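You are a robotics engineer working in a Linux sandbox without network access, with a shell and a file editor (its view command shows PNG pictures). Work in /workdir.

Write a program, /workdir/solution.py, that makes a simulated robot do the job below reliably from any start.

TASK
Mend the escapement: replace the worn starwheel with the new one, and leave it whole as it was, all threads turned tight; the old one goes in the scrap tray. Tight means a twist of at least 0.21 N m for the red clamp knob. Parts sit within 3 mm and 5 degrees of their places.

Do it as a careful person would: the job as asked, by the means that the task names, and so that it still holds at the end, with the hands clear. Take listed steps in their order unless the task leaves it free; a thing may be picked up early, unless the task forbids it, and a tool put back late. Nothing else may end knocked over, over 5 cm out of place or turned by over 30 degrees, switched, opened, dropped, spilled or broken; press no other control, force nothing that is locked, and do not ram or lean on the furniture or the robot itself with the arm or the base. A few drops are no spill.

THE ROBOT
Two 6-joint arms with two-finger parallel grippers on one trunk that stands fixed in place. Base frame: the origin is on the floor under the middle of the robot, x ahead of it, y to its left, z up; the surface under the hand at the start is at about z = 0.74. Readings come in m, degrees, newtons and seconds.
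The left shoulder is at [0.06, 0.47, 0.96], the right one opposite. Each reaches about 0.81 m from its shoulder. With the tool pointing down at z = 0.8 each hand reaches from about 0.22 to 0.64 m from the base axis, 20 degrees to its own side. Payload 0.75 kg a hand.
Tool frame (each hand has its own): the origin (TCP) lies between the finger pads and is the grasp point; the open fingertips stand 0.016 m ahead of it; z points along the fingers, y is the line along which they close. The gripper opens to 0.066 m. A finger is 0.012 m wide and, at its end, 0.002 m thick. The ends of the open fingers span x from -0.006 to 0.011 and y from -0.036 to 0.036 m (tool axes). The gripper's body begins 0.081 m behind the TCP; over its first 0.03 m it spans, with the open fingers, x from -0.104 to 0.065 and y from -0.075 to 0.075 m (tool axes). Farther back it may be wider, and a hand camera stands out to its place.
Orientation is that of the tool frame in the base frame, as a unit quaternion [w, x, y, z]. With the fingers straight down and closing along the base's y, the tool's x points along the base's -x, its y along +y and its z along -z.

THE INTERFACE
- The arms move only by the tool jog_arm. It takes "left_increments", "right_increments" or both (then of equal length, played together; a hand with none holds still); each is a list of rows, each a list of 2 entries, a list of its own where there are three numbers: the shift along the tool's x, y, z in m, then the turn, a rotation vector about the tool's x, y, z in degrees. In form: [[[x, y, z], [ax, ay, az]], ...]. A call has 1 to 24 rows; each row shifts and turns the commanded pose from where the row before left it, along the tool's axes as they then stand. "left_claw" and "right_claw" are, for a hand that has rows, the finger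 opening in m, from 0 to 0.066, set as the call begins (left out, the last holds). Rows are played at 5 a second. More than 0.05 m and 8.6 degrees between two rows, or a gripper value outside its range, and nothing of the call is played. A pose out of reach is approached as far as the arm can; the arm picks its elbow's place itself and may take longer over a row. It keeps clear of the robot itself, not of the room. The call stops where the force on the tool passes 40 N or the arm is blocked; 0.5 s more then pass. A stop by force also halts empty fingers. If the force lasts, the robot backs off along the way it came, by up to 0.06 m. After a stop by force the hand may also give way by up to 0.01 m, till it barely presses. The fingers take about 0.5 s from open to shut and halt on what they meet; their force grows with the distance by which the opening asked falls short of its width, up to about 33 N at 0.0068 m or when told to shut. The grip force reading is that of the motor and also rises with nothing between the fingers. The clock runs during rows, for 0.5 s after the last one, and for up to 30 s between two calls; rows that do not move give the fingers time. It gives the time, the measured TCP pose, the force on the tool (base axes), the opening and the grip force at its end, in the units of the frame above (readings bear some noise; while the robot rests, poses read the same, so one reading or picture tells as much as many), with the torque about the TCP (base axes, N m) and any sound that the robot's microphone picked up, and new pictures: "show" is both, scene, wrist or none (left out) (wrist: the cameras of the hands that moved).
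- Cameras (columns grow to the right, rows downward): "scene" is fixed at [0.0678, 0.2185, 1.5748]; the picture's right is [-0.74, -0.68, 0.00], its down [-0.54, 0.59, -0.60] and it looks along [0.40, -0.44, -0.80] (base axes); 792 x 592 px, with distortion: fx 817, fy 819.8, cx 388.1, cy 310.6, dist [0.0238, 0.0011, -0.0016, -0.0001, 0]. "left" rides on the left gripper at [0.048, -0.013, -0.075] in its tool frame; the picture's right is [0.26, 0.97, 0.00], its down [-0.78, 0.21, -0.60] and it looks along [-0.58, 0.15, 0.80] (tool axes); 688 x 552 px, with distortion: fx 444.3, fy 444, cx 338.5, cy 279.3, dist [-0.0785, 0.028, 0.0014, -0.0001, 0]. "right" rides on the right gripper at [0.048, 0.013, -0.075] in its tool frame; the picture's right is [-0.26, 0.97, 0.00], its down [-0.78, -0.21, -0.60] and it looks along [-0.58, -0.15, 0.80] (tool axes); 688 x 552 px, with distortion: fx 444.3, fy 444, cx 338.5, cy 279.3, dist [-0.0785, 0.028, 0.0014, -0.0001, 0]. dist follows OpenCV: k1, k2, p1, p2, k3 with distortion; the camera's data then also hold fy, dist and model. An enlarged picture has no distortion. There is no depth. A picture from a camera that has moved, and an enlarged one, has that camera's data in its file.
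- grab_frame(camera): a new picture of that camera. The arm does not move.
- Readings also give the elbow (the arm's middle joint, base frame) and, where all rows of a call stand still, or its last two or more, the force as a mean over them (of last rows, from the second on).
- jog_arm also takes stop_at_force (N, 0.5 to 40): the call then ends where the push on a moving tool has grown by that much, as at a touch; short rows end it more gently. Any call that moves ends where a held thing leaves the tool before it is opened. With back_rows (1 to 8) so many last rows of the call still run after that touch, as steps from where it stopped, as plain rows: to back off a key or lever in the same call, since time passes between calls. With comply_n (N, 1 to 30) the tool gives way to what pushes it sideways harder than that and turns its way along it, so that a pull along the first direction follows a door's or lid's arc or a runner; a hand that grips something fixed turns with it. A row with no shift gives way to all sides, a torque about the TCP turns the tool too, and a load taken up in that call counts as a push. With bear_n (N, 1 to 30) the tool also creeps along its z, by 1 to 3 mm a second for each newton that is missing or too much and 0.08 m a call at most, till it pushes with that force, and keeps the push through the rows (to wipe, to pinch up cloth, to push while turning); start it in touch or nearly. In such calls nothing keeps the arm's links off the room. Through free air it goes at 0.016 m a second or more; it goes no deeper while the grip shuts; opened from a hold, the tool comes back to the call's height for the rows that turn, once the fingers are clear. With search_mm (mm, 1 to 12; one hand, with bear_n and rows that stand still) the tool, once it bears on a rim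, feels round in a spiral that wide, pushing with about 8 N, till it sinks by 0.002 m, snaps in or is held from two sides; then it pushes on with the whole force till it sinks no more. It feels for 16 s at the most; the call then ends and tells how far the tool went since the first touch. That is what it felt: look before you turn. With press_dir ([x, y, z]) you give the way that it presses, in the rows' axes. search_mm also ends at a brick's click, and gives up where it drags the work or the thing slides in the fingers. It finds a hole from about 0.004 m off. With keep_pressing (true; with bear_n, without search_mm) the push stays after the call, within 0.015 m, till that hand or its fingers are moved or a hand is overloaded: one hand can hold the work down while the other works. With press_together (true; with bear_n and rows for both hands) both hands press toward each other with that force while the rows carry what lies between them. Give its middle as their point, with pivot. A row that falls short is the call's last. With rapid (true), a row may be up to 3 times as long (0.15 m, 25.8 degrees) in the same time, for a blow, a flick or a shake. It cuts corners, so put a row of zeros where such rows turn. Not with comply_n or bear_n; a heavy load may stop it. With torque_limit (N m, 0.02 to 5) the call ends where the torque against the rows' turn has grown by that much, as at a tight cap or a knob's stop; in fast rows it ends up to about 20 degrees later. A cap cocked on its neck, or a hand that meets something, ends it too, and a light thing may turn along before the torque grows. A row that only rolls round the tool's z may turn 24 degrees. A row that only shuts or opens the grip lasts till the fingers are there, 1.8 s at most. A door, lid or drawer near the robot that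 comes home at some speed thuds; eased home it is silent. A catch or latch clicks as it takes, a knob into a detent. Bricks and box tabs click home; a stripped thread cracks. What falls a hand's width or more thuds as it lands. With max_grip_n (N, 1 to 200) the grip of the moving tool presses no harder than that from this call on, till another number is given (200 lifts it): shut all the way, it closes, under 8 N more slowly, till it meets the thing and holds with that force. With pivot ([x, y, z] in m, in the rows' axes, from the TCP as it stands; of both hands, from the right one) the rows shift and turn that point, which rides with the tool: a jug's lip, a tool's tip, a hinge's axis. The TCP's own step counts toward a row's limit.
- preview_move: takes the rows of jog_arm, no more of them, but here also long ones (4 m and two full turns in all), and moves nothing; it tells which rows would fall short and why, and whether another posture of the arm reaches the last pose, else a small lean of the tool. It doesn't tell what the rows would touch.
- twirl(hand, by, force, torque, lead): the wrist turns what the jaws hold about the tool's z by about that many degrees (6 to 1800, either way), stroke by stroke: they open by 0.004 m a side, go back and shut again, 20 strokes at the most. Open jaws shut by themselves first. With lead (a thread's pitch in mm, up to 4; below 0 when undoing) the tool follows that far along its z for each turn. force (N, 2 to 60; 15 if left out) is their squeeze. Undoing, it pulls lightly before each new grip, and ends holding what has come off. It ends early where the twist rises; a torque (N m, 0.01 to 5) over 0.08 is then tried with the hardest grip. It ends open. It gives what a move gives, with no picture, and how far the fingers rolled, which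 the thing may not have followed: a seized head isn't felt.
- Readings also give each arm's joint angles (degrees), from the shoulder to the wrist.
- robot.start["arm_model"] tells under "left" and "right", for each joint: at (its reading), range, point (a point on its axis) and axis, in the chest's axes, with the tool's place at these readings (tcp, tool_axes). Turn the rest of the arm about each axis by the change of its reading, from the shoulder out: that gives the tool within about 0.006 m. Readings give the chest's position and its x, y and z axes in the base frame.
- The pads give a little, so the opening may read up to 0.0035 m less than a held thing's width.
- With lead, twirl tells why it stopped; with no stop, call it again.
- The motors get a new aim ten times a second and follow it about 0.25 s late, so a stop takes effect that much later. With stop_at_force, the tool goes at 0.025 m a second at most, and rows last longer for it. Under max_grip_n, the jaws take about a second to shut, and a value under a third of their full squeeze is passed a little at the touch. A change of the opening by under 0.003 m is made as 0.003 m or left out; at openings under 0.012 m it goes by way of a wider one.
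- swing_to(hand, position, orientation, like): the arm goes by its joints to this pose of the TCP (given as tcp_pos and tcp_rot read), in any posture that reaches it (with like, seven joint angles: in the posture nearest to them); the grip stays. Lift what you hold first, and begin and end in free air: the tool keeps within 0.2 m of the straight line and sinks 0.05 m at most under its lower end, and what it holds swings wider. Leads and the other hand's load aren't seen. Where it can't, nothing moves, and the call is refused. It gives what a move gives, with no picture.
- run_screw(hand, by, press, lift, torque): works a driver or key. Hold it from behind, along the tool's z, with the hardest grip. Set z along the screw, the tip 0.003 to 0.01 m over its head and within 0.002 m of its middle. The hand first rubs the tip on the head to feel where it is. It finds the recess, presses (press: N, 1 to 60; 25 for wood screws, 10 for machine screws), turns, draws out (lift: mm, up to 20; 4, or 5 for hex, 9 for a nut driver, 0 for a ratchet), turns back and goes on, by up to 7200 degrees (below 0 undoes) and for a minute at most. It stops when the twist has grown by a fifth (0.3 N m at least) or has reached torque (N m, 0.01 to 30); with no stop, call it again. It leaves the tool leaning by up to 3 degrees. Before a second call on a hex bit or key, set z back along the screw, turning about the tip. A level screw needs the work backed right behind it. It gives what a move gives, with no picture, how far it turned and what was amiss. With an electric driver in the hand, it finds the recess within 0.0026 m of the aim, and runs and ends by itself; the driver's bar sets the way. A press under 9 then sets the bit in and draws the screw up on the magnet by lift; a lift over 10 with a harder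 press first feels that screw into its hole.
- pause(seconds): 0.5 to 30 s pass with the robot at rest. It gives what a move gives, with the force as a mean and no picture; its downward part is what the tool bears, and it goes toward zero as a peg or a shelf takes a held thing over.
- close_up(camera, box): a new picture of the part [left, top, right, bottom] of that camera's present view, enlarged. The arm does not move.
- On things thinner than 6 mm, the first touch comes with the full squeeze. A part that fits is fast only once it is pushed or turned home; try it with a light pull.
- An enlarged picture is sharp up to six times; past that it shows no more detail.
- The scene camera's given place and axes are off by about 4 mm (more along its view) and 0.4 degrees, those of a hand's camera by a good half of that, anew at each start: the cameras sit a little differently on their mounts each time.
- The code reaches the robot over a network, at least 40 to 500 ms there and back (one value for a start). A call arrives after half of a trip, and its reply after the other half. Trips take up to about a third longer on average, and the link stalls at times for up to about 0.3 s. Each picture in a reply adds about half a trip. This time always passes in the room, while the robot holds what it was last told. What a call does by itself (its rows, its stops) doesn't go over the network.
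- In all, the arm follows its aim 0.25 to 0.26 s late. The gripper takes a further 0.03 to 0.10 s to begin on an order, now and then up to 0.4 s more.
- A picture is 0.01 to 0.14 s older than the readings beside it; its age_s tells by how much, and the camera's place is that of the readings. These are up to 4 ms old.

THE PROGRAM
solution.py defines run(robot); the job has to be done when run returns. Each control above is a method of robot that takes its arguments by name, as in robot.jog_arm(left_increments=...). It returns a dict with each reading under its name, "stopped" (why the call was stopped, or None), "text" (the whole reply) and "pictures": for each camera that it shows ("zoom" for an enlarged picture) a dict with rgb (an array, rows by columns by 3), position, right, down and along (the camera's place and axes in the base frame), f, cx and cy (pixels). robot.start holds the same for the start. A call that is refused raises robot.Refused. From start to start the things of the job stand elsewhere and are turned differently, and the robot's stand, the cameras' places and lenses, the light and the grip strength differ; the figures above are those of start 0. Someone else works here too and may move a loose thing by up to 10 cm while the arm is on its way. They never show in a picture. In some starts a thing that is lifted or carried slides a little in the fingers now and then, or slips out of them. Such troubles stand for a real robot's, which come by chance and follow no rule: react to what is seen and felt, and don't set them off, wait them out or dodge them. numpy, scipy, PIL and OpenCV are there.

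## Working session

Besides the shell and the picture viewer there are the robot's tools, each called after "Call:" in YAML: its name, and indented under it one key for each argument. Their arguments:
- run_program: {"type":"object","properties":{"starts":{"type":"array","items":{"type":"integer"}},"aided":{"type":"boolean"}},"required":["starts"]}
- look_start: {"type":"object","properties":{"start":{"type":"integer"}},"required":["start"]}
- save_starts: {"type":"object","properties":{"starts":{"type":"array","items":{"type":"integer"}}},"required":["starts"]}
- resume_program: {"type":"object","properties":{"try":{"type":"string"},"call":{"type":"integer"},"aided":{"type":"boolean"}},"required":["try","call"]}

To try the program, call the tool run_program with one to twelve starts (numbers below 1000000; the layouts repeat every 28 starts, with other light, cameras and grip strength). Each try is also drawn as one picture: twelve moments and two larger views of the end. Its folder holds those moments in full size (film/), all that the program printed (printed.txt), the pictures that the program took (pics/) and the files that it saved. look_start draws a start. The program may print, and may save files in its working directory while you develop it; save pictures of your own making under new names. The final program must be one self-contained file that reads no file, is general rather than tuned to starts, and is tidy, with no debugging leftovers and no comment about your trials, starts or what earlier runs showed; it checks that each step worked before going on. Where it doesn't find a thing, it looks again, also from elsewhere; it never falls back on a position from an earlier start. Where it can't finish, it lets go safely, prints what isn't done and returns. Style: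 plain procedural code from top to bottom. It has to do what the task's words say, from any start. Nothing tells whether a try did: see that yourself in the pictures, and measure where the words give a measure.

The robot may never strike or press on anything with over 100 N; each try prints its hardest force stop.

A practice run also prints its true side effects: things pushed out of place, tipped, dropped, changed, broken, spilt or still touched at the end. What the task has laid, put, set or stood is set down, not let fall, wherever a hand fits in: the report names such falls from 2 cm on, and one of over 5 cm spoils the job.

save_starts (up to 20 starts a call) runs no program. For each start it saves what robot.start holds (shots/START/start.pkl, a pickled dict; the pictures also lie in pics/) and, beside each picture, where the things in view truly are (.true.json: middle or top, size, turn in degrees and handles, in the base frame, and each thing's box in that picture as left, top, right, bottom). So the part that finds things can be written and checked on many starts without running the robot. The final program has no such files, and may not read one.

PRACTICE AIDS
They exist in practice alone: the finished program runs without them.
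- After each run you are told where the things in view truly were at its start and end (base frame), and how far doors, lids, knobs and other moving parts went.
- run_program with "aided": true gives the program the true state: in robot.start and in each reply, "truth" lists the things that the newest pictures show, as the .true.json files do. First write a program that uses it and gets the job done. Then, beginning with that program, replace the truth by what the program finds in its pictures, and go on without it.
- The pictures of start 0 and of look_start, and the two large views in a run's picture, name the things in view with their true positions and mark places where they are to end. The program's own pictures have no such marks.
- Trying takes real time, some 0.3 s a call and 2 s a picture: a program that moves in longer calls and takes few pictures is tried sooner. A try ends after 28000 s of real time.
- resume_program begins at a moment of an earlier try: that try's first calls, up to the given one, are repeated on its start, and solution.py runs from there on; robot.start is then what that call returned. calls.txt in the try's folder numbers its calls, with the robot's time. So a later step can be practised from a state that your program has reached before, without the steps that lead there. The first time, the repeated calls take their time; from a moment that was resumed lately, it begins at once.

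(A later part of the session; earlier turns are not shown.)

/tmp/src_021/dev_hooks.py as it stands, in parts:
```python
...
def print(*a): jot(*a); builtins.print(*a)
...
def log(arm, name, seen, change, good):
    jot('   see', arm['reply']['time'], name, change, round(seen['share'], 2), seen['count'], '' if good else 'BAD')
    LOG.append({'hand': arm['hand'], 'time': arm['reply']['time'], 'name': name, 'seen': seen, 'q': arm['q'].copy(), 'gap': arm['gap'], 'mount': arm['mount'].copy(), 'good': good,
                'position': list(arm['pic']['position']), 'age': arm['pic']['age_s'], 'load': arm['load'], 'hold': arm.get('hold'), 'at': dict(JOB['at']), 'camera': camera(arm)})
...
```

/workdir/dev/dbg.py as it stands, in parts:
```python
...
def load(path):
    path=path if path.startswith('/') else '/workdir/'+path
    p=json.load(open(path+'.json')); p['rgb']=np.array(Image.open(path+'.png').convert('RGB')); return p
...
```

Call:
run_program:
  starts: [32,40,41,42,43,44,45,46,47,48,49,50]
  aided: true

```text
start 32: the program ran to its end; ended at 548 s after 320 calls; force stops 0; side effects: none; picture: runs/023_start32/film.png
truly, at the start (base frame, m): new starwheel middle [0.408, 0.091, 0.755], turned -76.0 degrees; yellow guard middle [0.39, -0.08, 0.779], turned -90.0 degrees; red clamp knob middle [0.39, -0.124, 0.797], turned -90.0 degrees; worn starwheel middle [0.39, -0.08, 0.781], turned -90.0 degrees; scrap top [0.381, -0.271, 0.744], turned -62.0 degrees; scrap tray middle [0.381, -0.271, 0.754], turned -62.0 degrees; blue gripper unit middle [0.479, -0.565, 0.765], turned 98.0 degrees; leaflet middle [0.694, -0.14, 0.873], turned -92.0 degrees; black star knob middle [0.57, -0.565, 0.75], turned -90.0 degrees
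truly, at the end (base frame, m): new starwheel middle [0.39, -0.08, 0.781], turned -90.0 degrees; yellow guard middle [0.39, -0.08, 0.779], turned -90.0 degrees; red clamp knob middle [0.39, -0.124, 0.797], turned -44.0 degrees; worn starwheel middle [0.381, -0.271, 0.759], turned -108.0 degrees; scrap top [0.381, -0.271, 0.744], turned -62.0 degrees; scrap tray middle [0.381, -0.271, 0.754], turned -62.0 degrees; blue gripper unit middle [0.479, -0.565, 0.765], turned 98.0 degrees
The red clamp knob was turned tight with 0.44 N m.
The escapement is mended.

start 40: the program ran to its end; ended at 631 s after 340 calls; force stops 0; side effects: none; picture: runs/023_start40/film.png
truly, at the start (base frame, m): new starwheel middle [0.298, -0.095, 0.755], turned -138.0 degrees; yellow guard middle [0.39, 0.02, 0.779], turned -90.0 degrees; red clamp knob middle [0.39, -0.024, 0.797], turned -90.0 degrees; worn starwheel middle [0.39, 0.02, 0.781], turned -90.0 degrees; scrap top [0.494, -0.165, 0.744], turned -91.0 degrees; scrap tray middle [0.494, -0.165, 0.754], turned -91.0 degrees; blue gripper unit middle [0.479, -0.465, 0.765], turned 98.0 degrees; black star knob middle [0.57, -0.465, 0.75], turned -90.0 degrees; blue gripper unit middle [0.481, -0.566, 0.765], turned -82.0 degrees; leaflet middle [0.711, -0.022, 0.873], turned -84.0 degrees; red clamp bar middle [0.57, -0.56, 0.746], turned -95.0 degrees
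truly, at the end (base frame, m): new starwheel middle [0.39, 0.02, 0.781], turned 180.0 degrees; yellow guard middle [0.39, 0.019, 0.779], turned -90.0 degrees; red clamp knob middle [0.39, -0.024, 0.797], turned -176.0 degrees; worn starwheel middle [0.495, -0.164, 0.759], turned -120.0 degrees; scrap top [0.494, -0.165, 0.744], turned -91.0 degrees; blue gripper unit middle [0.479, -0.465, 0.765], turned 98.0 degrees; blue gripper unit middle [0.481, -0.566, 0.765], turned -82.0 degrees; scrap tray middle [0.494, -0.165, 0.754], turned -91.0 degrees; black star knob middle [0.57, -0.465, 0.75], turned -90.0 degrees; red clamp bar middle [0.57, -0.56, 0.746], turned -95.0 degrees
The red clamp knob was turned tight with 0.40 N m.
The escapement is mended.

start 41: the program ran to its end; ended at 812 s after 367 calls; force stops 0; side effects: none; picture: runs/023_start41/film.png
truly, at the start (base frame, m): new starwheel middle [0.382, 0.275, 0.755], turned -41.0 degrees; yellow guard middle [0.49, 0.12, 0.779], turned -90.0 degrees; red clamp knob middle [0.49, 0.076, 0.797], turned -90.0 degrees; worn starwheel middle [0.49, 0.12, 0.781], turned -90.0 degrees; scrap top [0.554, -0.096, 0.744], turned -84.0 degrees; scrap tray middle [0.554, -0.096, 0.754], turned -84.0 degrees
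truly, at the end (base frame, m): new starwheel middle [0.49, 0.12, 0.781], turned -90.0 degrees; yellow guard middle [0.49, 0.119, 0.779], turned -90.0 degrees; red clamp knob middle [0.49, 0.076, 0.797], turned 171.0 degrees; worn starwheel middle [0.557, -0.095, 0.759], turned -129.0 degrees; scrap top [0.555, -0.096, 0.744], turned -84.0 degrees; blue gripper unit middle [0.579, -0.365, 0.765], turned 98.0 degrees; blue gripper unit middle [0.581, -0.466, 0.765], turned -82.0 degrees
The red clamp knob was turned tight with 0.38 N m.
The escapement is mended.

start 42: the program ran to its end; ended at 544 s after 321 calls; force stops 0; side effects: none; picture: runs/023_start42/film.png
truly, at the start (base frame, m): new starwheel middle [0.306, 0.097, 0.755], turned -126.0 degrees; yellow guard middle [0.39, 0.02, 0.779], turned -90.0 degrees; red clamp knob middle [0.39, -0.024, 0.797], turned -90.0 degrees; worn starwheel middle [0.39, 0.02, 0.781], turned -90.0 degrees; scrap top [0.524, -0.153, 0.744], turned -72.0 degrees; scrap tray middle [0.524, -0.153, 0.754], turned -72.0 degrees; leaflet middle [0.734, -0.081, 0.873], turned -86.0 degrees; blue gripper unit middle [0.479, -0.465, 0.765], turned 98.0 degrees
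truly, at the end (base frame, m): new starwheel middle [0.39, 0.02, 0.781], turned -90.0 degrees; yellow guard middle [0.39, 0.019, 0.779], turned -90.0 degrees; red clamp knob middle [0.39, -0.024, 0.797], turned 147.0 degrees; worn starwheel middle [0.527, -0.151, 0.759], turned -117.0 degrees; scrap top [0.524, -0.153, 0.744], turned -72.0 degrees; blue gripper unit middle [0.479, -0.465, 0.765], turned 98.0 degrees; blue gripper unit middle [0.481, -0.566, 0.765], turned -82.0 degrees; scrap tray middle [0.524, -0.153, 0.754], turned -72.0 degrees; black star knob middle [0.57, -0.465, 0.75], turned -90.0 degrees
The red clamp knob was turned tight with 0.42 N m.
The escapement is mended.

start 43: the program ran to its end; ended at 734 s after 354 calls; force stops 0; side effects: none; picture: runs/023_start43/film.png
truly, at the start (base frame, m): new starwheel middle [0.403, 0.314, 0.755], turned 50.0 degrees; yellow guard middle [0.39, 0.12, 0.779], turned -90.0 degrees; red clamp knob middle [0.39, 0.076, 0.797], turned -90.0 degrees; worn starwheel middle [0.39, 0.12, 0.781], turned -90.0 degrees; scrap top [0.402, -0.078, 0.744], turned 10.0 degrees; scrap tray middle [0.402, -0.078, 0.754], turned 10.0 degrees; leaflet middle [0.672, 0.053, 0.873], turned -81.0 degrees
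truly, at the end (base frame, m): new starwheel middle [0.39, 0.12, 0.781], turned 0.0 degrees; yellow guard middle [0.39, 0.12, 0.779], turned -90.0 degrees; red clamp knob middle [0.39, 0.076, 0.797], turned -70.0 degrees; worn starwheel middle [0.402, -0.079, 0.759], turned -124.0 degrees; scrap top [0.402, -0.078, 0.744], turned 10.0 degrees; blue gripper unit middle [0.479, -0.365, 0.765], turned 98.0 degrees; blue gripper unit middle [0.481, -0.466, 0.765], turned -82.0 degrees; scrap tray middle [0.402, -0.078, 0.754], turned 10.0 degrees; black star knob middle [0.57, -0.365, 0.75], turned -90.0 degrees; red clamp bar middle [0.57, -0.46, 0.746], turned -95.0 degrees
Trying again: something slipped out of the left hand.
The red clamp knob was turned tight with 0.38 N m.
The escapement is mended.

start 44: the program ran to its end; ended at 645 s after 368 calls; force stops 0; side effects: none; picture: runs/023_start44/film.png
truly, at the start (base frame, m): new starwheel middle [0.51, 0.25, 0.755], turned 35.0 degrees; yellow guard middle [0.44, 0.07, 0.779], turned -90.0 degrees; red clamp knob middle [0.44, 0.026, 0.797], turned -90.0 degrees; worn starwheel middle [0.44, 0.07, 0.781], turned -90.0 degrees; scrap top [0.498, -0.157, 0.744], turned -78.0 degrees; scrap tray middle [0.498, -0.157, 0.754], turned -78.0 degrees
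truly, at the end (base frame, m): new starwheel middle [0.44, 0.07, 0.781], turned 0.0 degrees; yellow guard middle [0.441, 0.07, 0.779], turned -90.0 degrees; red clamp knob middle [0.44, 0.026, 0.797], turned 162.0 degrees; worn starwheel middle [0.499, -0.154, 0.759], turned -122.0 degrees; scrap top [0.498, -0.156, 0.744], turned -78.0 degrees; blue gripper unit middle [0.529, -0.415, 0.765], turned 98.0 degrees; scrap tray middle [0.498, -0.156, 0.754], turned -78.0 degrees; blue gripper unit middle [0.531, -0.515, 0.765], turned -82.0 degrees
The red clamp knob was turned tight with 0.44 N m.
The escapement is mended.

start 45: the program ran to its end; ended at 538 s after 322 calls; force stops 0; side effects: none; picture: runs/023_start45/film.png
truly, at the start (base frame, m): new starwheel middle [0.292, -0.052, 0.755], turned 155.0 degrees; yellow guard middle [0.34, 0.07, 0.779], turned -90.0 degrees; red clamp knob middle [0.34, 0.026, 0.797], turned -90.0 degrees; worn starwheel middle [0.34, 0.07, 0.781], turned -90.0 degrees; scrap top [0.453, -0.097, 0.744], turned -62.0 degrees; scrap tray middle [0.453, -0.097, 0.754], turned -62.0 degrees; leaflet middle [0.666, -0.021, 0.873], turned -90.0 degrees; blue gripper unit middle [0.429, -0.415, 0.765], turned 98.0 degrees
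truly, at the end (base frame, m): new starwheel middle [0.34, 0.07, 0.781], turned -180.0 degrees; yellow guard middle [0.341, 0.07, 0.779], turned -90.0 degrees; red clamp knob middle [0.34, 0.026, 0.797], turned -55.0 degrees; worn starwheel middle [0.453, -0.096, 0.759], turned -109.0 degrees; scrap top [0.453, -0.097, 0.744], turned -62.0 degrees; blue gripper unit middle [0.429, -0.415, 0.765], turned 98.0 degrees; blue gripper unit middle [0.431, -0.515, 0.765], turned -82.0 degrees; black star knob middle [0.52, -0.415, 0.75], turned -90.0 degrees; red clamp bar middle [0.52, -0.51, 0.746], turned -95.0 degrees; scrap tray middle [0.453, -0.097, 0.754], turned -62.0 degrees
The red clamp knob was turned tight with 0.40 N m.
The escapement is mended.

start 46: the program ran to its end; ended at 602 s after 356 calls; force stops 0; side effects: none; picture: runs/023_start46/film.png
truly, at the start (base frame, m): new starwheel middle [0.277, -0.016, 0.755], turned -132.0 degrees; yellow guard middle [0.44, -0.08, 0.779], turned -90.0 degrees; red clamp knob middle [0.44, -0.124, 0.797], turned -90.0 degrees; worn starwheel middle [0.44, -0.08, 0.781], turned -90.0 degrees; scrap top [0.52, -0.266, 0.744], turned -111.0 degrees; scrap tray middle [0.52, -0.266, 0.754], turned -111.0 degrees; blue gripper unit middle [0.529, -0.565, 0.765], turned 98.0 degrees; black star knob middle [0.62, -0.565, 0.75], turned -90.0 degrees; leaflet middle [0.748, -0.241, 0.873], turned -92.0 degrees; blue gripper unit middle [0.531, -0.665, 0.765], turned -82.0 degrees
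truly, at the end (base frame, m): new starwheel middle [0.44, -0.08, 0.781], turned -180.0 degrees; yellow guard middle [0.44, -0.08, 0.779], turned -90.0 degrees; red clamp knob middle [0.44, -0.124, 0.797], turned -44.0 degrees; worn starwheel middle [0.521, -0.264, 0.759], turned -111.0 degrees; scrap top [0.52, -0.265, 0.744], turned -111.0 degrees; scrap tray middle [0.52, -0.265, 0.754], turned -111.0 degrees
Trying again: something slipped out of the right hand.
The red clamp knob was turned tight with 0.39 N m.
The escapement is mended.

start 47: the program ran to its end; ended at 556 s after 324 calls; force stops 0; side effects: none; picture: runs/023_start47/film.png
truly, at the start (base frame, m): new starwheel middle [0.375, 0.105, 0.755], turned 65.0 degrees; yellow guard middle [0.44, -0.03, 0.779], turned -90.0 degrees; red clamp knob middle [0.44, -0.074, 0.797], turned -90.0 degrees; worn starwheel middle [0.44, -0.03, 0.781], turned -90.0 degrees; scrap top [0.468, -0.224, 0.744], turned -66.0 degrees; scrap tray middle [0.468, -0.224, 0.754], turned -66.0 degrees
truly, at the end (base frame, m): new starwheel middle [0.44, -0.03, 0.781], turned 90.0 degrees; yellow guard middle [0.44, -0.03, 0.779], turned -90.0 degrees; red clamp knob middle [0.44, -0.074, 0.797], turned -46.0 degrees; worn starwheel middle [0.471, -0.221, 0.759], turned -110.0 degrees; scrap top [0.468, -0.224, 0.744], turned -66.0 degrees; scrap tray middle [0.468, -0.224, 0.754], turned -66.0 degrees; blue gripper unit middle [0.529, -0.515, 0.765], turned 98.0 degrees
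The red clamp knob was turned tight with 0.38 N m.
The escapement is mended.

start 48: the program ran to its end; ended at 609 s after 334 calls; force stops 0; side effects: none; picture: runs/023_start48/film.png
truly, at the start (base frame, m): new starwheel middle [0.478, 0.131, 0.755], turned -14.0 degrees; yellow guard middle [0.44, -0.03, 0.779], turned -90.0 degrees; red clamp knob middle [0.44, -0.074, 0.797], turned -90.0 degrees; worn starwheel middle [0.44, -0.03, 0.781], turned -90.0 degrees; scrap top [0.429, -0.25, 0.744], turned -94.0 degrees; scrap tray middle [0.429, -0.25, 0.754], turned -94.0 degrees; blue gripper unit middle [0.529, -0.515, 0.765], turned 98.0 degrees; blue gripper unit middle [0.531, -0.616, 0.765], turned -82.0 degrees; red clamp bar middle [0.62, -0.61, 0.746], turned -95.0 degrees; leaflet middle [0.758, -0.047, 0.873], turned -106.0 degrees
truly, at the end (base frame, m): new starwheel middle [0.44, -0.03, 0.781], turned 0.0 degrees; yellow guard middle [0.44, -0.03, 0.779], turned -90.0 degrees; red clamp knob middle [0.44, -0.074, 0.797], turned -162.0 degrees; worn starwheel middle [0.431, -0.247, 0.759], turned -110.0 degrees; scrap top [0.429, -0.249, 0.744], turned -94.0 degrees; scrap tray middle [0.429, -0.249, 0.754], turned -94.0 degrees; blue gripper unit middle [0.529, -0.515, 0.765], turned 98.0 degrees
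The red clamp knob was turned tight with 0.43 N m.
The escapement is mended.

start 49: the program ran to its end; ended at 760 s after 341 calls; force stops 0; side effects: none; picture: runs/023_start49/film.png
truly, at the start (base frame, m): new starwheel middle [0.268, 0.122, 0.755], turned -83.0 degrees; yellow guard middle [0.44, 0.02, 0.779], turned -90.0 degrees; red clamp knob middle [0.44, -0.024, 0.797], turned -90.0 degrees; worn starwheel middle [0.44, 0.02, 0.781], turned -90.0 degrees; scrap top [0.416, -0.206, 0.744], turned -50.0 degrees; scrap tray middle [0.416, -0.206, 0.754], turned -50.0 degrees
truly, at the end (base frame, m): new starwheel middle [0.44, 0.02, 0.781], turned -90.0 degrees; yellow guard middle [0.44, 0.02, 0.779], turned -90.0 degrees; red clamp knob middle [0.44, -0.024, 0.797], turned -45.0 degrees; worn starwheel middle [0.416, -0.204, 0.759], turned -95.0 degrees; scrap top [0.416, -0.206, 0.744], turned -50.0 degrees; scrap tray middle [0.416, -0.206, 0.754], turned -50.0 degrees; blue gripper unit middle [0.529, -0.465, 0.765], turned 98.0 degrees; blue gripper unit middle [0.531, -0.565, 0.765], turned -82.0 degrees
The red clamp knob was turned tight with 0.39 N m.
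The escapement is mended.

start 50: the program ran to its end; ended at 660 s after 364 calls; force stops 0; side effects: none; picture: runs/023_start50/film.png
truly, at the start (base frame, m): new starwheel middle [0.301, 0.142, 0.755], turned -74.0 degrees; yellow guard middle [0.44, -0.03, 0.779], turned -90.0 degrees; red clamp knob middle [0.44, -0.074, 0.797], turned -90.0 degrees; worn starwheel middle [0.44, -0.03, 0.781], turned -90.0 degrees; scrap top [0.517, -0.247, 0.744], turned -99.0 degrees; scrap tray middle [0.517, -0.247, 0.754], turned -99.0 degrees
truly, at the end (base frame, m): new starwheel middle [0.44, -0.03, 0.781], turned -90.0 degrees; yellow guard middle [0.441, -0.03, 0.779], turned -90.0 degrees; red clamp knob middle [0.44, -0.074, 0.797], turned 154.0 degrees; worn starwheel middle [0.519, -0.244, 0.759], turned -113.0 degrees; scrap top [0.517, -0.247, 0.744], turned -99.0 degrees; scrap tray middle [0.517, -0.247, 0.754], turned -99.0 degrees; blue gripper unit middle [0.529, -0.515, 0.765], turned 98.0 degrees
Trying again: the new starwheel is not where it was.
The red clamp knob was turned tight with 0.38 N m.
The escapement is mended.
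```

```bash
cd /workdir; cat > dev/brief.py <<'E'
import sys,re,glob
for d in sorted(sum([glob.glob(f'/workdir/runs/{a}*') for a in sys.argv[1:]],[]), key=lambda d:(d.split('/')[-1][:3],int(d.split('start')[-1]))):
    L=open(d+'/notes.txt').read().split('\n')
    print(d.split('/')[-1],'stops',sum(l.startswith('   stopped') for l in L),'hovers',sum('hover' in l for l in L),'jumps',sum('JUMP' in l for l in L),
          'mount',min([float(l.split()[-2]) for l in L if l.startswith('   mount')]),' '.join(l.strip() for l in L if 'TIGHT' in l),
          'BAD',[re.match(r'\s+see ([\d.]+) (.*?) \[',l).groups() for l in L if 'BAD' in l and 'housing' not in l])
    last=''
    for l in L:
        if l.startswith(('=====','PLAN')) and 'setback' not in l: last=l[:45]
        if ('!!' in l and 'torque grew' not in l) or l.startswith(('Trying','Stopped','Not done','Traceback')) or 'Error' in l: print('     ',l.strip()[:150],'|',last)
E
python dev/brief.py 023; for s in 43 46; do grep -B6 -A14 "slipped out" runs/023_start$s/notes.txt | cut -c1-190; echo; done
```

```text
023_start32 stops 3 hovers 5 jumps 1 mount 0.744 TIGHT 0.44 0.265 BAD []
023_start40 stops 3 hovers 8 jumps 2 mount 0.828 TIGHT 0.4 0.184 BAD []
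023_start41 stops 4 hovers 5 jumps 2 mount 0.848 TIGHT 0.38 0.237 BAD []
023_start42 stops 3 hovers 5 jumps 4 mount 0.781 TIGHT 0.42 0.189 BAD []
023_start43 stops 3 hovers 6 jumps 1 mount 0.897 TIGHT 0.38 0.172 BAD []
      !! 276.8 left stopped in row 1 (left hand): the held thing left the tool; the commanded pose is now the measured one [] | ===== worn starwheel held call 124 housing:39
      Trying again: something slipped out of the left hand. | ===== worn starwheel held call 124 housing:39
023_start44 stops 3 hovers 5 jumps 2 mount 0.806 TIGHT 0.44 -0.224 BAD []
023_start45 stops 3 hovers 4 jumps 2 mount 0.922 TIGHT 0.4 0.074 BAD []
023_start46 stops 3 hovers 5 jumps 0 mount 0.798 TIGHT 0.39 0.472 BAD []
      !! 178.3 right stopped in row 6 (right hand): the held thing left the tool; the commanded pose is now the measured one [] | ===== yellow guard held call 96 housing:441,-
      Trying again: something slipped out of the right hand. | ===== yellow guard held call 96 housing:441,-
023_start47 stops 3 hovers 4 jumps 2 mount 0.777 TIGHT 0.38 -0.259 BAD []
023_start48 stops 3 hovers 4 jumps 1 mount 0.779 TIGHT 0.43 -0.317 BAD []
023_start49 stops 3 hovers 7 jumps 2 mount 0.792 TIGHT 0.39 0.33 BAD []
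023_start50 stops 3 hovers 6 jumps 3 mount 0.756 TIGHT 0.38 0.16 BAD [('280.1', 'new starwheel')]
      Trying again: the new starwheel is not where it was. | PLAN new starwheel on the housing left -45.0 
   lifted t 267.2 tool [391.36 118.64 802.26] J [46.8, 32.2, 0.0, 95.2, -0.1, 42.8, 6.6] F [0.3, 0.4, -4.7] [-0.12, -0.05, 0.02] gap 0.0207 32.7
   lifted t 269.0 tool [391.1  119.19 819.25] J [46.8, 30.2, 0.0, 94.9, -0.1, 45.2, 6.6] F [0.4, 0.1, -3.5] [-0.1, -0.09, 0.04] gap 0.0207 32.6
   see 270.1 housing [ 0.    0.07 -0.14 -0.    0.02  0.02] 0.92 137 
   see 270.1 held worn starwheel [ 0.69 -0.51 -0.2  -0.01 -0.25  0.02] 0.94 119 
===== worn starwheel held call 124 housing:390,120,740,0 scrap:403,-82,740,10 new:402,308,740,49 red:280,120,740,132 yellow:282,18,740,0
   !! 276.8 left stopped in row 1 (left hand): the held thing left the tool; the commanded pose is now the measured one []
Trying again: something slipped out of the left hand.
===== setback call 128 housing:390,120,740,0 scrap:403,-82,740,10 new:402,308,740,49 red:280,120,740,132 yellow:282,18,740,0
   mount left [-1.71 -1.82 -0.12  0.04 -0.1   0.4 ] 0.993 143
   see 286.6 housing [ 0.58 -0.02 -0.09 -0.04 -0.16 -0.02] 0.87 479 
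   mount left [-1.71 -1.82 -0.11  0.04 -0.09  0.41] 0.951 137
   see 289.8 housing [ 0.51  0.08 -0.1   0.   -0.16 -0.03] 0.89 350 
   mount left [-1.7  -1.82 -0.14  0.05 -0.09  0.41] 0.993 143
   see 294.5 housing [ 0.  0.  0.  0.  0. -0.] 0.0 0 BAD
   spot worn starwheel [286.16 -99.7  739.72   0.2    0.11  61.27] 0.892 181
   spot worn starwheel [ 360.89 -125.53  740.38  -13.46   -2.89   80.58] 0.277 44
   spot worn starwheel [410.45 -51.16 748.45   1.34  -8.45  41.2 ] 0.136 23
===== recovered call 137 housing:390,120,740,0 scrap:403,-82,740,10 new:402,308,740,49 red:280,120,740,132 yellow:282,18,740,0 worn:286,-100,740,-29
   spot new starwheel [402.3  308.54 744.43  -0.1   -0.12  49.07] 0.706 149
   spot new starwheel [825.94 274.08 743.09   0.22   0.38  77.27] 0.343 74
   spot new starwheel [635.58 -79.28 727.39  -0.63   0.12   3.89] 0.224 51

   lifted t 172.0 tool [440.77 -70.1  797.33] J [45.7, 49.2, 0.0, 62.8, 1.4, 67.5, -41.6] F [2.7, 2.9, -3.6] [0.09, -0.09, -0.02] gap 0.0496 33.7
   lifted t 173.7 tool [439.39 -71.22 814.51] J [45.7, 47.8, 0.0, 61.9, 1.3, 70.3, -41.6] F [0.1, 1.0, -4.5] [0.06, -0.07, -0.01] gap 0.0496 33.2
   see 174.5 housing [-0.01 -0.07 -0.01 -0.03  0.    0.02] 0.86 138 
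   see 174.5 held yellow guard [-0.04  0.28  0.04  0.03  0.36  0.44] 0.97 143 
===== yellow guard held call 96 housing:441,-72,740,-0 worn:441,-72,766,-0 new:277,-14,740,48 scrap:519,-263,740,69 red:331,-80,740,90
   !! 178.3 right stopped in row 6 (right hand): the held thing left the tool; the commanded pose is now the measured one []
Trying again: something slipped out of the right hand.
===== setback call 98 housing:441,-72,740,-0 worn:441,-72,766,-0 new:277,-14,740,48 scrap:519,-263,740,69 red:331,-80,740,90
   mount right [ 2.99 -2.42  3.89 -0.03  0.02 -0.06] 0.979 140
   see 184.8 housing [ 0.57  0.08  0.3   0.04 -0.06  0.01] 0.78 460 
   mount right [ 2.98 -2.42  3.94 -0.03  0.03 -0.06] 0.902 129
   see 187.7 housing [-0.46  0.44 -0.01  0.    0.03  0.01] 0.81 381 
   mount right [ 2.98 -2.41  3.92 -0.03  0.04 -0.06] 0.979 140
   see 193.4 housing [ 1.24  1.14  0.88  0.16 -0.11 -0.09] 0.96 481 
   spot yellow guard [ 365.95 -142.95  738.55    3.53  -18.73    0.12] 0.66 187
   mount right [ 2.99 -2.42  3.93 -0.03  0.04 -0.06] 0.818 117
   see 199.6 housing [ 0.27  0.14 -0.6  -0.04 -0.05  0.03] 0.71 133 
   spot yellow guard [ 361.13 -145.75  744.6    -0.07   -8.96   -0.96] 0.961 219
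===== recovered call 112 housing:441,-72,740,-0 worn:441,-72,766,-0 new:277,-14,740,48 scrap:519,-263,740,69 red:331,-80,740,90 yellow:361,-146,745,-1
   spot new starwheel [277.84 -14.77 745.09  -0.53  -0.65  45.66] 0.422 94
   spot scrap tray [ 518.89 -262.68  746.23   -0.15    0.13   69.33] 0.995 189
```

Call:
run_program:
  starts: [51,52,53,54,55,56,57,58,59,60,61,62]
  aided: true

```text
start 51: the program ran to its end; ended at 632 s after 347 calls; force stops 0; side effects: none; picture: runs/024_start51/film.png
truly, at the start (base frame, m): new starwheel middle [0.285, 0.152, 0.755], turned 157.0 degrees; yellow guard middle [0.44, 0.12, 0.779], turned -90.0 degrees; red clamp knob middle [0.44, 0.076, 0.797], turned -90.0 degrees; worn starwheel middle [0.44, 0.12, 0.781], turned -90.0 degrees; scrap top [0.457, -0.082, 0.744], turned -122.0 degrees; scrap tray middle [0.457, -0.082, 0.754], turned -122.0 degrees
truly, at the end (base frame, m): new starwheel middle [0.44, 0.12, 0.781], turned -180.0 degrees; yellow guard middle [0.441, 0.12, 0.779], turned -90.0 degrees; red clamp knob middle [0.44, 0.076, 0.797], turned -39.0 degrees; worn starwheel middle [0.46, -0.08, 0.759], turned -122.0 degrees; scrap top [0.457, -0.082, 0.744], turned -122.0 degrees; blue gripper unit middle [0.531, -0.466, 0.765], turned -82.0 degrees; scrap tray middle [0.457, -0.082, 0.754], turned -122.0 degrees
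The red clamp knob was turned tight with 0.39 N m.
The escapement is mended.

start 52: the program ran to its end; ended at 572 s after 316 calls; force stops 0; side effects: none; picture: runs/024_start52/film.png
truly, at the start (base frame, m): new starwheel middle [0.432, 0.117, 0.755], turned 150.0 degrees; yellow guard middle [0.34, -0.03, 0.779], turned -90.0 degrees; red clamp knob middle [0.34, -0.074, 0.797], turned -90.0 degrees; worn starwheel middle [0.34, -0.03, 0.781], turned -90.0 degrees; scrap top [0.342, -0.261, 0.744], turned -65.0 degrees; scrap tray middle [0.342, -0.261, 0.754], turned -65.0 degrees; leaflet middle [0.658, -0.162, 0.873], turned -100.0 degrees
truly, at the end (base frame, m): new starwheel middle [0.34, -0.03, 0.781], turned 90.0 degrees; yellow guard middle [0.34, -0.031, 0.779], turned -90.0 degrees; red clamp knob middle [0.34, -0.074, 0.797], turned -77.0 degrees; worn starwheel middle [0.345, -0.259, 0.759], turned -110.0 degrees; scrap top [0.343, -0.26, 0.744], turned -65.0 degrees; scrap tray middle [0.343, -0.26, 0.754], turned -65.0 degrees; blue gripper unit middle [0.429, -0.515, 0.765], turned 98.0 degrees; black star knob middle [0.52, -0.515, 0.75], turned -90.0 degrees
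The red clamp knob was turned tight with 0.38 N m.
The escapement is mended.

start 53: the program ran to its end; ended at 703 s after 345 calls; force stops 0; side effects: none; picture: runs/024_start53/film.png
truly, at the start (base frame, m): new starwheel middle [0.246, 0.109, 0.755], turned -126.0 degrees; yellow guard middle [0.34, 0.02, 0.779], turned -90.0 degrees; red clamp knob middle [0.34, -0.024, 0.797], turned -90.0 degrees; worn starwheel middle [0.34, 0.02, 0.781], turned -90.0 degrees; scrap top [0.434, -0.184, 0.744], turned -80.0 degrees; scrap tray middle [0.434, -0.184, 0.754], turned -80.0 degrees; leaflet middle [0.646, -0.096, 0.873], turned -101.0 degrees; blue gripper unit middle [0.429, -0.465, 0.765], turned 98.0 degrees
truly, at the end (base frame, m): new starwheel middle [0.34, 0.02, 0.781], turned 180.0 degrees; yellow guard middle [0.34, 0.02, 0.779], turned -90.0 degrees; red clamp knob middle [0.34, -0.024, 0.797], turned 154.0 degrees; worn starwheel middle [0.434, -0.183, 0.759], turned -110.0 degrees; scrap top [0.435, -0.184, 0.744], turned -80.0 degrees; blue gripper unit middle [0.429, -0.465, 0.765], turned 98.0 degrees; scrap tray middle [0.435, -0.184, 0.754], turned -80.0 degrees; blue gripper unit middle [0.431, -0.565, 0.765], turned -82.0 degrees; black star knob middle [0.52, -0.465, 0.75], turned -90.0 degrees; red clamp bar middle [0.52, -0.56, 0.746], turned -95.0 degrees
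The red clamp knob was turned tight with 0.42 N m.
The escapement is mended.

start 54: the program ran to its end; ended at 578 s after 328 calls; force stops 0; side effects: none; picture: runs/024_start54/film.png
truly, at the start (base frame, m): new starwheel middle [0.357, 0.146, 0.755], turned 87.0 degrees; yellow guard middle [0.34, -0.03, 0.779], turned -90.0 degrees; red clamp knob middle [0.34, -0.074, 0.797], turned -90.0 degrees; worn starwheel middle [0.34, -0.03, 0.781], turned -90.0 degrees; scrap top [0.37, -0.219, 0.744], turned -77.0 degrees; scrap tray middle [0.37, -0.219, 0.754], turned -77.0 degrees; leaflet middle [0.627, -0.178, 0.873], turned -82.0 degrees; blue gripper unit middle [0.429, -0.515, 0.765], turned 98.0 degrees
truly, at the end (base frame, m): new starwheel middle [0.34, -0.03, 0.781], turned 91.0 degrees; yellow guard middle [0.34, -0.03, 0.779], turned -90.0 degrees; red clamp knob middle [0.34, -0.074, 0.797], turned -116.0 degrees; worn starwheel middle [0.371, -0.219, 0.759], turned -106.0 degrees; scrap top [0.37, -0.219, 0.744], turned -77.0 degrees; scrap tray middle [0.37, -0.219, 0.754], turned -77.0 degrees; blue gripper unit middle [0.429, -0.515, 0.765], turned 98.0 degrees; blue gripper unit middle [0.431, -0.615, 0.765], turned -82.0 degrees; black star knob middle [0.52, -0.515, 0.75], turned -90.0 degrees; leaflet middle [0.627, -0.178, 0.873], turned -82.0 degrees; red clamp bar middle [0.52, -0.61, 0.746], turned -95.0 degrees
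The red clamp knob was turned tight with 0.38 N m.
The escapement is mended.

start 55: the program ran to its end; ended at 635 s after 369 calls; force stops 0; side effects: none; picture: runs/024_start55/film.png
truly, at the start (base frame, m): new starwheel middle [0.551, 0.062, 0.755], turned 156.0 degrees; yellow guard middle [0.44, -0.03, 0.779], turned -90.0 degrees; red clamp knob middle [0.44, -0.074, 0.797], turned -90.0 degrees; worn starwheel middle [0.44, -0.03, 0.781], turned -90.0 degrees; scrap top [0.5, -0.207, 0.744], turned -61.0 degrees; scrap tray middle [0.5, -0.207, 0.754], turned -61.0 degrees; leaflet middle [0.757, -0.019, 0.873], turned -74.0 degrees
truly, at the end (base frame, m): new starwheel middle [0.44, -0.03, 0.781], turned 179.0 degrees; yellow guard middle [0.44, -0.03, 0.779], turned -90.0 degrees; red clamp knob middle [0.44, -0.074, 0.797], turned -100.0 degrees; worn starwheel middle [0.501, -0.206, 0.759], turned -106.0 degrees; scrap top [0.5, -0.207, 0.744], turned -61.0 degrees; scrap tray middle [0.5, -0.207, 0.754], turned -61.0 degrees; blue gripper unit middle [0.529, -0.515, 0.765], turned 98.0 degrees
Trying again: something slipped out of the right hand.
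The red clamp knob was turned tight with 0.39 N m.
The escapement is mended.

start 56: the program ran to its end; ended at 616 s after 334 calls; force stops 0; side effects: none; picture: runs/024_start56/film.png
truly, at the start (base frame, m): new starwheel middle [0.46, 0.106, 0.755], turned -98.0 degrees; yellow guard middle [0.44, -0.03, 0.779], turned -90.0 degrees; red clamp knob middle [0.44, -0.074, 0.797], turned -90.0 degrees; worn starwheel middle [0.44, -0.03, 0.781], turned -90.0 degrees; scrap top [0.462, -0.225, 0.744], turned -118.0 degrees; scrap tray middle [0.462, -0.225, 0.754], turned -118.0 degrees; leaflet middle [0.744, -0.121, 0.873], turned -76.0 degrees
truly, at the end (base frame, m): new starwheel middle [0.44, -0.03, 0.781], turned -179.0 degrees; yellow guard middle [0.44, -0.03, 0.779], turned -90.0 degrees; red clamp knob middle [0.44, -0.074, 0.797], turned -43.0 degrees; worn starwheel middle [0.463, -0.224, 0.759], turned -103.0 degrees; scrap top [0.462, -0.225, 0.744], turned -118.0 degrees; scrap tray middle [0.462, -0.225, 0.754], turned -118.0 degrees; blue gripper unit middle [0.529, -0.515, 0.765], turned 98.0 degrees; blue gripper unit middle [0.531, -0.615, 0.765], turned -82.0 degrees
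The red clamp knob was turned tight with 0.39 N m.
The escapement is mended.

start 57: the program ran to its end; ended at 605 s after 341 calls; force stops 0; side effects: none; picture: runs/024_start57/film.png
truly, at the start (base frame, m): new starwheel middle [0.228, 0.185, 0.755], turned 125.0 degrees; yellow guard middle [0.39, 0.02, 0.779], turned -90.0 degrees; red clamp knob middle [0.39, -0.024, 0.797], turned -90.0 degrees; worn starwheel middle [0.39, 0.02, 0.781], turned -90.0 degrees; scrap top [0.462, -0.189, 0.744], turned -111.0 degrees; scrap tray middle [0.462, -0.189, 0.754], turned -111.0 degrees; leaflet middle [0.683, -0.144, 0.873], turned -91.0 degrees; blue gripper unit middle [0.479, -0.465, 0.765], turned 98.0 degrees
truly, at the end (base frame, m): new starwheel middle [0.39, 0.02, 0.781], turned 90.0 degrees; yellow guard middle [0.39, 0.02, 0.779], turned -90.0 degrees; red clamp knob middle [0.39, -0.024, 0.797], turned -50.0 degrees; worn starwheel middle [0.463, -0.187, 0.759], turned -111.0 degrees; scrap top [0.462, -0.188, 0.744], turned -111.0 degrees; blue gripper unit middle [0.479, -0.465, 0.765], turned 98.0 degrees; scrap tray middle [0.462, -0.188, 0.754], turned -111.0 degrees; blue gripper unit middle [0.481, -0.565, 0.765], turned -82.0 degrees; black star knob middle [0.57, -0.465, 0.75], turned -90.0 degrees
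The red clamp knob was turned tight with 0.38 N m.
The escapement is mended.

start 58: the program ran to its end; ended at 681 s after 372 calls; force stops 0; side effects: none; picture: runs/024_start58/film.png
truly, at the start (base frame, m): new starwheel middle [0.47, 0.09, 0.755], turned -20.0 degrees; yellow guard middle [0.44, -0.08, 0.779], turned -90.0 degrees; red clamp knob middle [0.44, -0.124, 0.797], turned -90.0 degrees; worn starwheel middle [0.44, -0.08, 0.781], turned -90.0 degrees; scrap top [0.496, -0.322, 0.744], turned -129.0 degrees; scrap tray middle [0.496, -0.322, 0.754], turned -129.0 degrees
truly, at the end (base frame, m): new starwheel middle [0.44, -0.08, 0.781], turned -89.0 degrees; yellow guard middle [0.44, -0.08, 0.779], turned -90.0 degrees; red clamp knob middle [0.44, -0.124, 0.797], turned -58.0 degrees; worn starwheel middle [0.497, -0.322, 0.759], turned -113.0 degrees; scrap top [0.497, -0.322, 0.744], turned -129.0 degrees; scrap tray middle [0.497, -0.322, 0.754], turned -129.0 degrees
Trying again: something slipped out of the right hand.
The red clamp knob was turned tight with 0.40 N m.
The escapement is mended.

start 59: the program ran to its end; ended at 527 s after 317 calls; force stops 0; side effects: none; picture: runs/024_start59/film.png
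truly, at the start (base frame, m): new starwheel middle [0.234, 0.065, 0.755], turned -160.0 degrees; yellow guard middle [0.39, -0.03, 0.779], turned -90.0 degrees; red clamp knob middle [0.39, -0.074, 0.797], turned -90.0 degrees; worn starwheel middle [0.39, -0.03, 0.781], turned -90.0 degrees; scrap top [0.374, -0.21, 0.744], turned -108.0 degrees; scrap tray middle [0.374, -0.21, 0.754], turned -108.0 degrees
truly, at the end (base frame, m): new starwheel middle [0.39, -0.03, 0.781], turned -90.0 degrees; yellow guard middle [0.39, -0.03, 0.779], turned -90.0 degrees; red clamp knob middle [0.39, -0.074, 0.797], turned -54.0 degrees; worn starwheel middle [0.373, -0.21, 0.759], turned -107.0 degrees; scrap top [0.374, -0.21, 0.744], turned -108.0 degrees; scrap tray middle [0.374, -0.21, 0.754], turned -108.0 degrees; blue gripper unit middle [0.479, -0.515, 0.765], turned 98.0 degrees; blue gripper unit middle [0.481, -0.616, 0.765], turned -82.0 degrees; black star knob middle [0.57, -0.515, 0.75], turned -90.0 degrees
The red clamp knob was turned tight with 0.40 N m.
The escapement is mended.

start 60: the program ran to its end; ended at 611 s after 332 calls; force stops 0; side effects: none; picture: runs/024_start60/film.png
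truly, at the start (base frame, m): new starwheel middle [0.408, 0.091, 0.755], turned -76.0 degrees; yellow guard middle [0.39, -0.08, 0.779], turned -90.0 degrees; red clamp knob middle [0.39, -0.124, 0.797], turned -90.0 degrees; worn starwheel middle [0.39, -0.08, 0.781], turned -90.0 degrees; scrap top [0.381, -0.271, 0.744], turned -62.0 degrees; scrap tray middle [0.381, -0.271, 0.754], turned -62.0 degrees; leaflet middle [0.694, -0.14, 0.873], turned -92.0 degrees; blue gripper unit middle [0.479, -0.565, 0.765], turned 98.0 degrees
truly, at the end (base frame, m): new starwheel middle [0.39, -0.08, 0.781], turned -90.0 degrees; yellow guard middle [0.39, -0.08, 0.779], turned -90.0 degrees; red clamp knob middle [0.39, -0.124, 0.797], turned -45.0 degrees; worn starwheel middle [0.381, -0.271, 0.759], turned -107.0 degrees; scrap top [0.381, -0.271, 0.744], turned -62.0 degrees; scrap tray middle [0.381, -0.271, 0.754], turned -62.0 degrees; blue gripper unit middle [0.479, -0.565, 0.765], turned 98.0 degrees
The red clamp knob was turned tight with 0.44 N m.
The escapement is mended.

start 61: the program ran to its end; ended at 579 s after 340 calls; force stops 0; side effects: none; picture: runs/024_start61/film.png
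truly, at the start (base frame, m): new starwheel middle [0.385, 0.174, 0.755], turned 128.0 degrees; yellow guard middle [0.44, 0.02, 0.779], turned -90.0 degrees; red clamp knob middle [0.44, -0.024, 0.797], turned -90.0 degrees; worn starwheel middle [0.44, 0.02, 0.781], turned -90.0 degrees; scrap top [0.497, -0.174, 0.744], turned -82.0 degrees; scrap tray middle [0.497, -0.174, 0.754], turned -82.0 degrees; blue gripper unit middle [0.529, -0.465, 0.765], turned 98.0 degrees
truly, at the end (base frame, m): new starwheel middle [0.44, 0.02, 0.781], turned 90.0 degrees; yellow guard middle [0.441, 0.019, 0.779], turned -90.0 degrees; red clamp knob middle [0.44, -0.024, 0.797], turned 139.0 degrees; worn starwheel middle [0.499, -0.17, 0.759], turned -97.0 degrees; scrap top [0.497, -0.174, 0.744], turned -82.0 degrees; blue gripper unit middle [0.529, -0.465, 0.765], turned 98.0 degrees; scrap tray middle [0.497, -0.174, 0.754], turned -82.0 degrees; blue gripper unit middle [0.531, -0.566, 0.765], turned -82.0 degrees
The red clamp knob was turned tight with 0.46 N m.
The escapement is mended.

start 62: the program ran to its end; ended at 707 s after 379 calls; force stops 0; side effects: none; picture: runs/024_start62/film.png
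truly, at the start (base frame, m): new starwheel middle [0.279, 0.078, 0.755], turned -25.0 degrees; yellow guard middle [0.44, 0.02, 0.779], turned -90.0 degrees; red clamp knob middle [0.44, -0.024, 0.797], turned -90.0 degrees; worn starwheel middle [0.44, 0.02, 0.781], turned -90.0 degrees; scrap top [0.516, -0.191, 0.744], turned -79.0 degrees; scrap tray middle [0.516, -0.191, 0.754], turned -79.0 degrees
truly, at the end (base frame, m): new starwheel middle [0.44, 0.02, 0.781], turned 1.0 degrees; yellow guard middle [0.44, 0.019, 0.779], turned -90.0 degrees; red clamp knob middle [0.44, -0.024, 0.797], turned -60.0 degrees; worn starwheel middle [0.514, -0.191, 0.759], turned -109.0 degrees; scrap top [0.516, -0.191, 0.744], turned -79.0 degrees; blue gripper unit middle [0.529, -0.465, 0.765], turned 98.0 degrees; scrap tray middle [0.516, -0.191, 0.754], turned -79.0 degrees; blue gripper unit middle [0.531, -0.566, 0.765], turned -82.0 degrees
The red clamp knob was turned tight with 0.41 N m.
The escapement is mended.
```

```bash
cd /workdir; python dev/brief.py 024
```

```text
024_start51 stops 3 hovers 6 jumps 2 mount 0.891 TIGHT 0.39 -0.019 BAD []
024_start52 stops 3 hovers 4 jumps 2 mount 0.91 TIGHT 0.38 0.096 BAD []
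024_start53 stops 4 hovers 4 jumps 2 mount 0.921 TIGHT 0.42 0.168 BAD []
024_start54 stops 3 hovers 5 jumps 1 mount 0.823 TIGHT 0.38 0.023 BAD []
024_start55 stops 3 hovers 5 jumps 2 mount 0.885 TIGHT 0.39 -0.326 BAD []
      !! 351.2 right stopped in row 5 (right hand): the held thing left the tool; the commanded pose is now the measured one [] | ===== yellow guard held call 206 housing:443,
      Trying again: something slipped out of the right hand. | ===== yellow guard held call 206 housing:443,
024_start56 stops 3 hovers 5 jumps 2 mount 0.792 TIGHT 0.39 -0.067 BAD []
024_start57 stops 3 hovers 7 jumps 2 mount 0.915 TIGHT 0.38 0.017 BAD []
024_start58 stops 3 hovers 6 jumps 1 mount 0.815 TIGHT 0.4 0.388 BAD []
      !! 189.4 right stopped in row 3 (right hand): the held thing left the tool; the commanded pose is now the measured one [] | PLAN yellow guard on the table right 89.479 0
      Trying again: something slipped out of the right hand. | PLAN yellow guard on the table right 89.479 0
024_start59 stops 3 hovers 5 jumps 1 mount 0.729 TIGHT 0.4 0.509 BAD []
024_start60 stops 4 hovers 6 jumps 2 mount 0.762 TIGHT 0.44 0.142 BAD []
024_start61 stops 3 hovers 6 jumps 0 mount 0.853 TIGHT 0.46 -0.051 BAD []
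024_start62 stops 4 hovers 7 jumps 1 mount 0.847 TIGHT 0.41 -0.039 BAD []
```

```bash
cd /workdir; python - <<'E'
import glob,re,numpy as np
rows=[]
for d in sorted(glob.glob('runs/02[234]*')):
    L=open(d+'/notes.txt').read().split('\n')
    tw=[float(l.split()[2]) for l in L if l.strip().startswith('twist')]
    st=[float(re.search(r'F \[.*?\] \[(.*?)\]',l)[1].split(',')[2]) for l in L if l.startswith('   stroke')]
    if tw: rows.append((d[5:],st,tw))
for r in rows[::4]: print(r)
print('free max',max(max(r[1][:-1]) for r in rows),'net min',min(max(r[2])-max(r[1][:-1]) for r in rows),'peak max',max(max(r[2]) for r in rows))
E
```

```text
('022_start28', [0.02, -0.03, -0.01, -0.02, -0.01, 0.04, -0.01, -0.12], [0.18, 0.23, 0.2, 0.22, 0.23, 0.3, 0.3, 0.37, 0.42])
('022_start33', [-0.03, 0.02, 0.0, 0.06, 0.04, 0.06, 0.06, -0.2], [0.21, 0.24, 0.27, 0.29, 0.33, 0.37, 0.43])
('022_start37', [0.03, 0.03, 0.05, 0.0, 0.02, 0.0, 0.01, -0.18], [0.15, 0.23, 0.14, 0.22, 0.3, 0.29, 0.3, 0.27, 0.32, 0.33, 0.35, 0.39])
('023_start40', [0.04, 0.03, 0.05, 0.05, 0.02, 0.03, 0.04, -0.17], [0.28, 0.25, 0.27, 0.27, 0.23, 0.18, 0.27, 0.24, 0.23, 0.31, 0.35, 0.37, 0.35, 0.37, 0.34, 0.22, 0.4])
('023_start44', [0.02, 0.03, 0.04, 0.06, 0.01, 0.03, 0.07, -0.17], [0.26, 0.3, 0.29, 0.36, 0.35, 0.37, 0.44])
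('023_start48', [0.01, 0.02, -0.02, 0.06, -0.02, 0.0, 0.05, -0.19], [0.23, 0.26, 0.26, 0.3, 0.32, 0.37, 0.43])
('024_start52', [0.01, 0.01, 0.02, 0.02, 0.03, 0.03, -0.01, -0.16], [0.24, 0.24, 0.23, 0.28, 0.33, 0.32, 0.36, 0.38])
('024_start56', [0.08, 0.05, 0.01, 0.02, 0.03, 0.07, 0.04, -0.16], [0.23, 0.23, 0.27, 0.31, 0.31, 0.34, 0.35, 0.39])
('024_start60', [0.01, 0.01, 0.04, 0.02, 0.03, 0.05, 0.05, -0.19], [0.17, 0.21, 0.21, 0.29, 0.26, 0.25, 0.31, 0.34, 0.36, 0.44])
free max 0.09 net min 0.29000000000000004 peak max 0.46
```

```bash
cd /workdir; python - <<'E'
import glob,re,pickle,numpy as np
np.set_printoptions(precision=2,suppress=True,linewidth=200)
for d in sorted(glob.glob('runs/02[234]*'))[::2]:
    C=pickle.load(open(d+'/log.pkl','rb'))['calls']
    k=[i for i,c in enumerate(C) if c['stopped'] and 'torque' in c['stopped']]
    if not k: continue
    i=k[-1]; j=i
    while C[j]['gap']<0.035: j+=1
    tr=[{t['name']:t for t in (c['truth'] or [])}.get('red clamp knob',{}).get('yaw') for c in C[i:j+3]]
    print(d[5:],'tq',np.array([c['torque'][2] for c in C[j-4:j+1]]),'q6',np.array([np.degrees(c['q'][5]-C[i]['q'][5]) for c in C[j-4:j+1]]),'n',j-i)
E
```

```text
022_start28 tq [ 0.3   0.37  0.42 -0.26 -0.05] q6 [14.6 16.1 18.  18.  16.4] n 11
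022_start30 tq [ 0.28  0.32  0.38 -0.17 -0.03] q6 [12.8 14.6 16.  15.6 14.7] n 10
022_start34 tq [ 0.3   0.34  0.39 -0.24  0.02] q6 [10.4 12.1 14.2 14.1 14. ] n 9
022_start36 tq [ 0.36  0.33  0.42 -0.17  0.01] q6 [-16.5 -18.2 -20.3 -20.4 -19.2] n 12
022_start38 tq [ 0.3   0.37  0.38 -0.15  0.  ] q6 [12.7 14.3 16.5 16.6 16.5] n 10
023_start32 tq [ 0.34  0.34  0.44 -0.16  0.01] q6 [16.  17.9 19.8 19.  17.8] n 12
023_start41 tq [ 0.33  0.36  0.38 -0.28  0.02] q6 [ -8.  -10.1 -12.  -12.  -10.5] n 8
023_start43 tq [ 0.3   0.36  0.38 -0.14  0.01] q6 [-12.6 -14.3 -16.  -15.5 -14.8] n 10
023_start45 tq [ 0.29  0.34  0.4  -0.26  0.  ] q6 [-20.6 -22.5 -23.9 -24.2 -22.5] n 14
023_start47 tq [ 0.35  0.37  0.38 -0.13  0.01] q6 [12.7 14.4 16.4 16.2 15.5] n 10
023_start49 tq [ 0.31  0.37  0.39 -0.26  0.02] q6 [14.5 16.4 18.2 18.4 16.5] n 11
024_start51 tq [ 0.29  0.32  0.39 -0.21 -0.03] q6 [-17.  -18.2 -20.2 -20.3 -18.9] n 12
024_start53 tq [ 0.34  0.36  0.42 -0.15  0.  ] q6 [24.6 26.5 27.8 28.  26.7] n 16
024_start55 tq [ 0.35  0.34  0.39 -0.22  0.  ] q6 [30.4 32.3 33.9 34.1 32.8] n 19
024_start57 tq [ 0.28  0.34  0.38 -0.19  0.  ] q6 [29.2 30.5 32.4 32.4 31.2] n 18
024_start59 tq [ 0.32  0.35  0.4  -0.13 -0.02] q6 [ 8.9 10.8 12.4 12.2 11.4] n 8
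024_start61 tq [ 0.36  0.36  0.46 -0.25  0.02] q6 [28.5 30.  31.9 31.9 30.1] n 18
```

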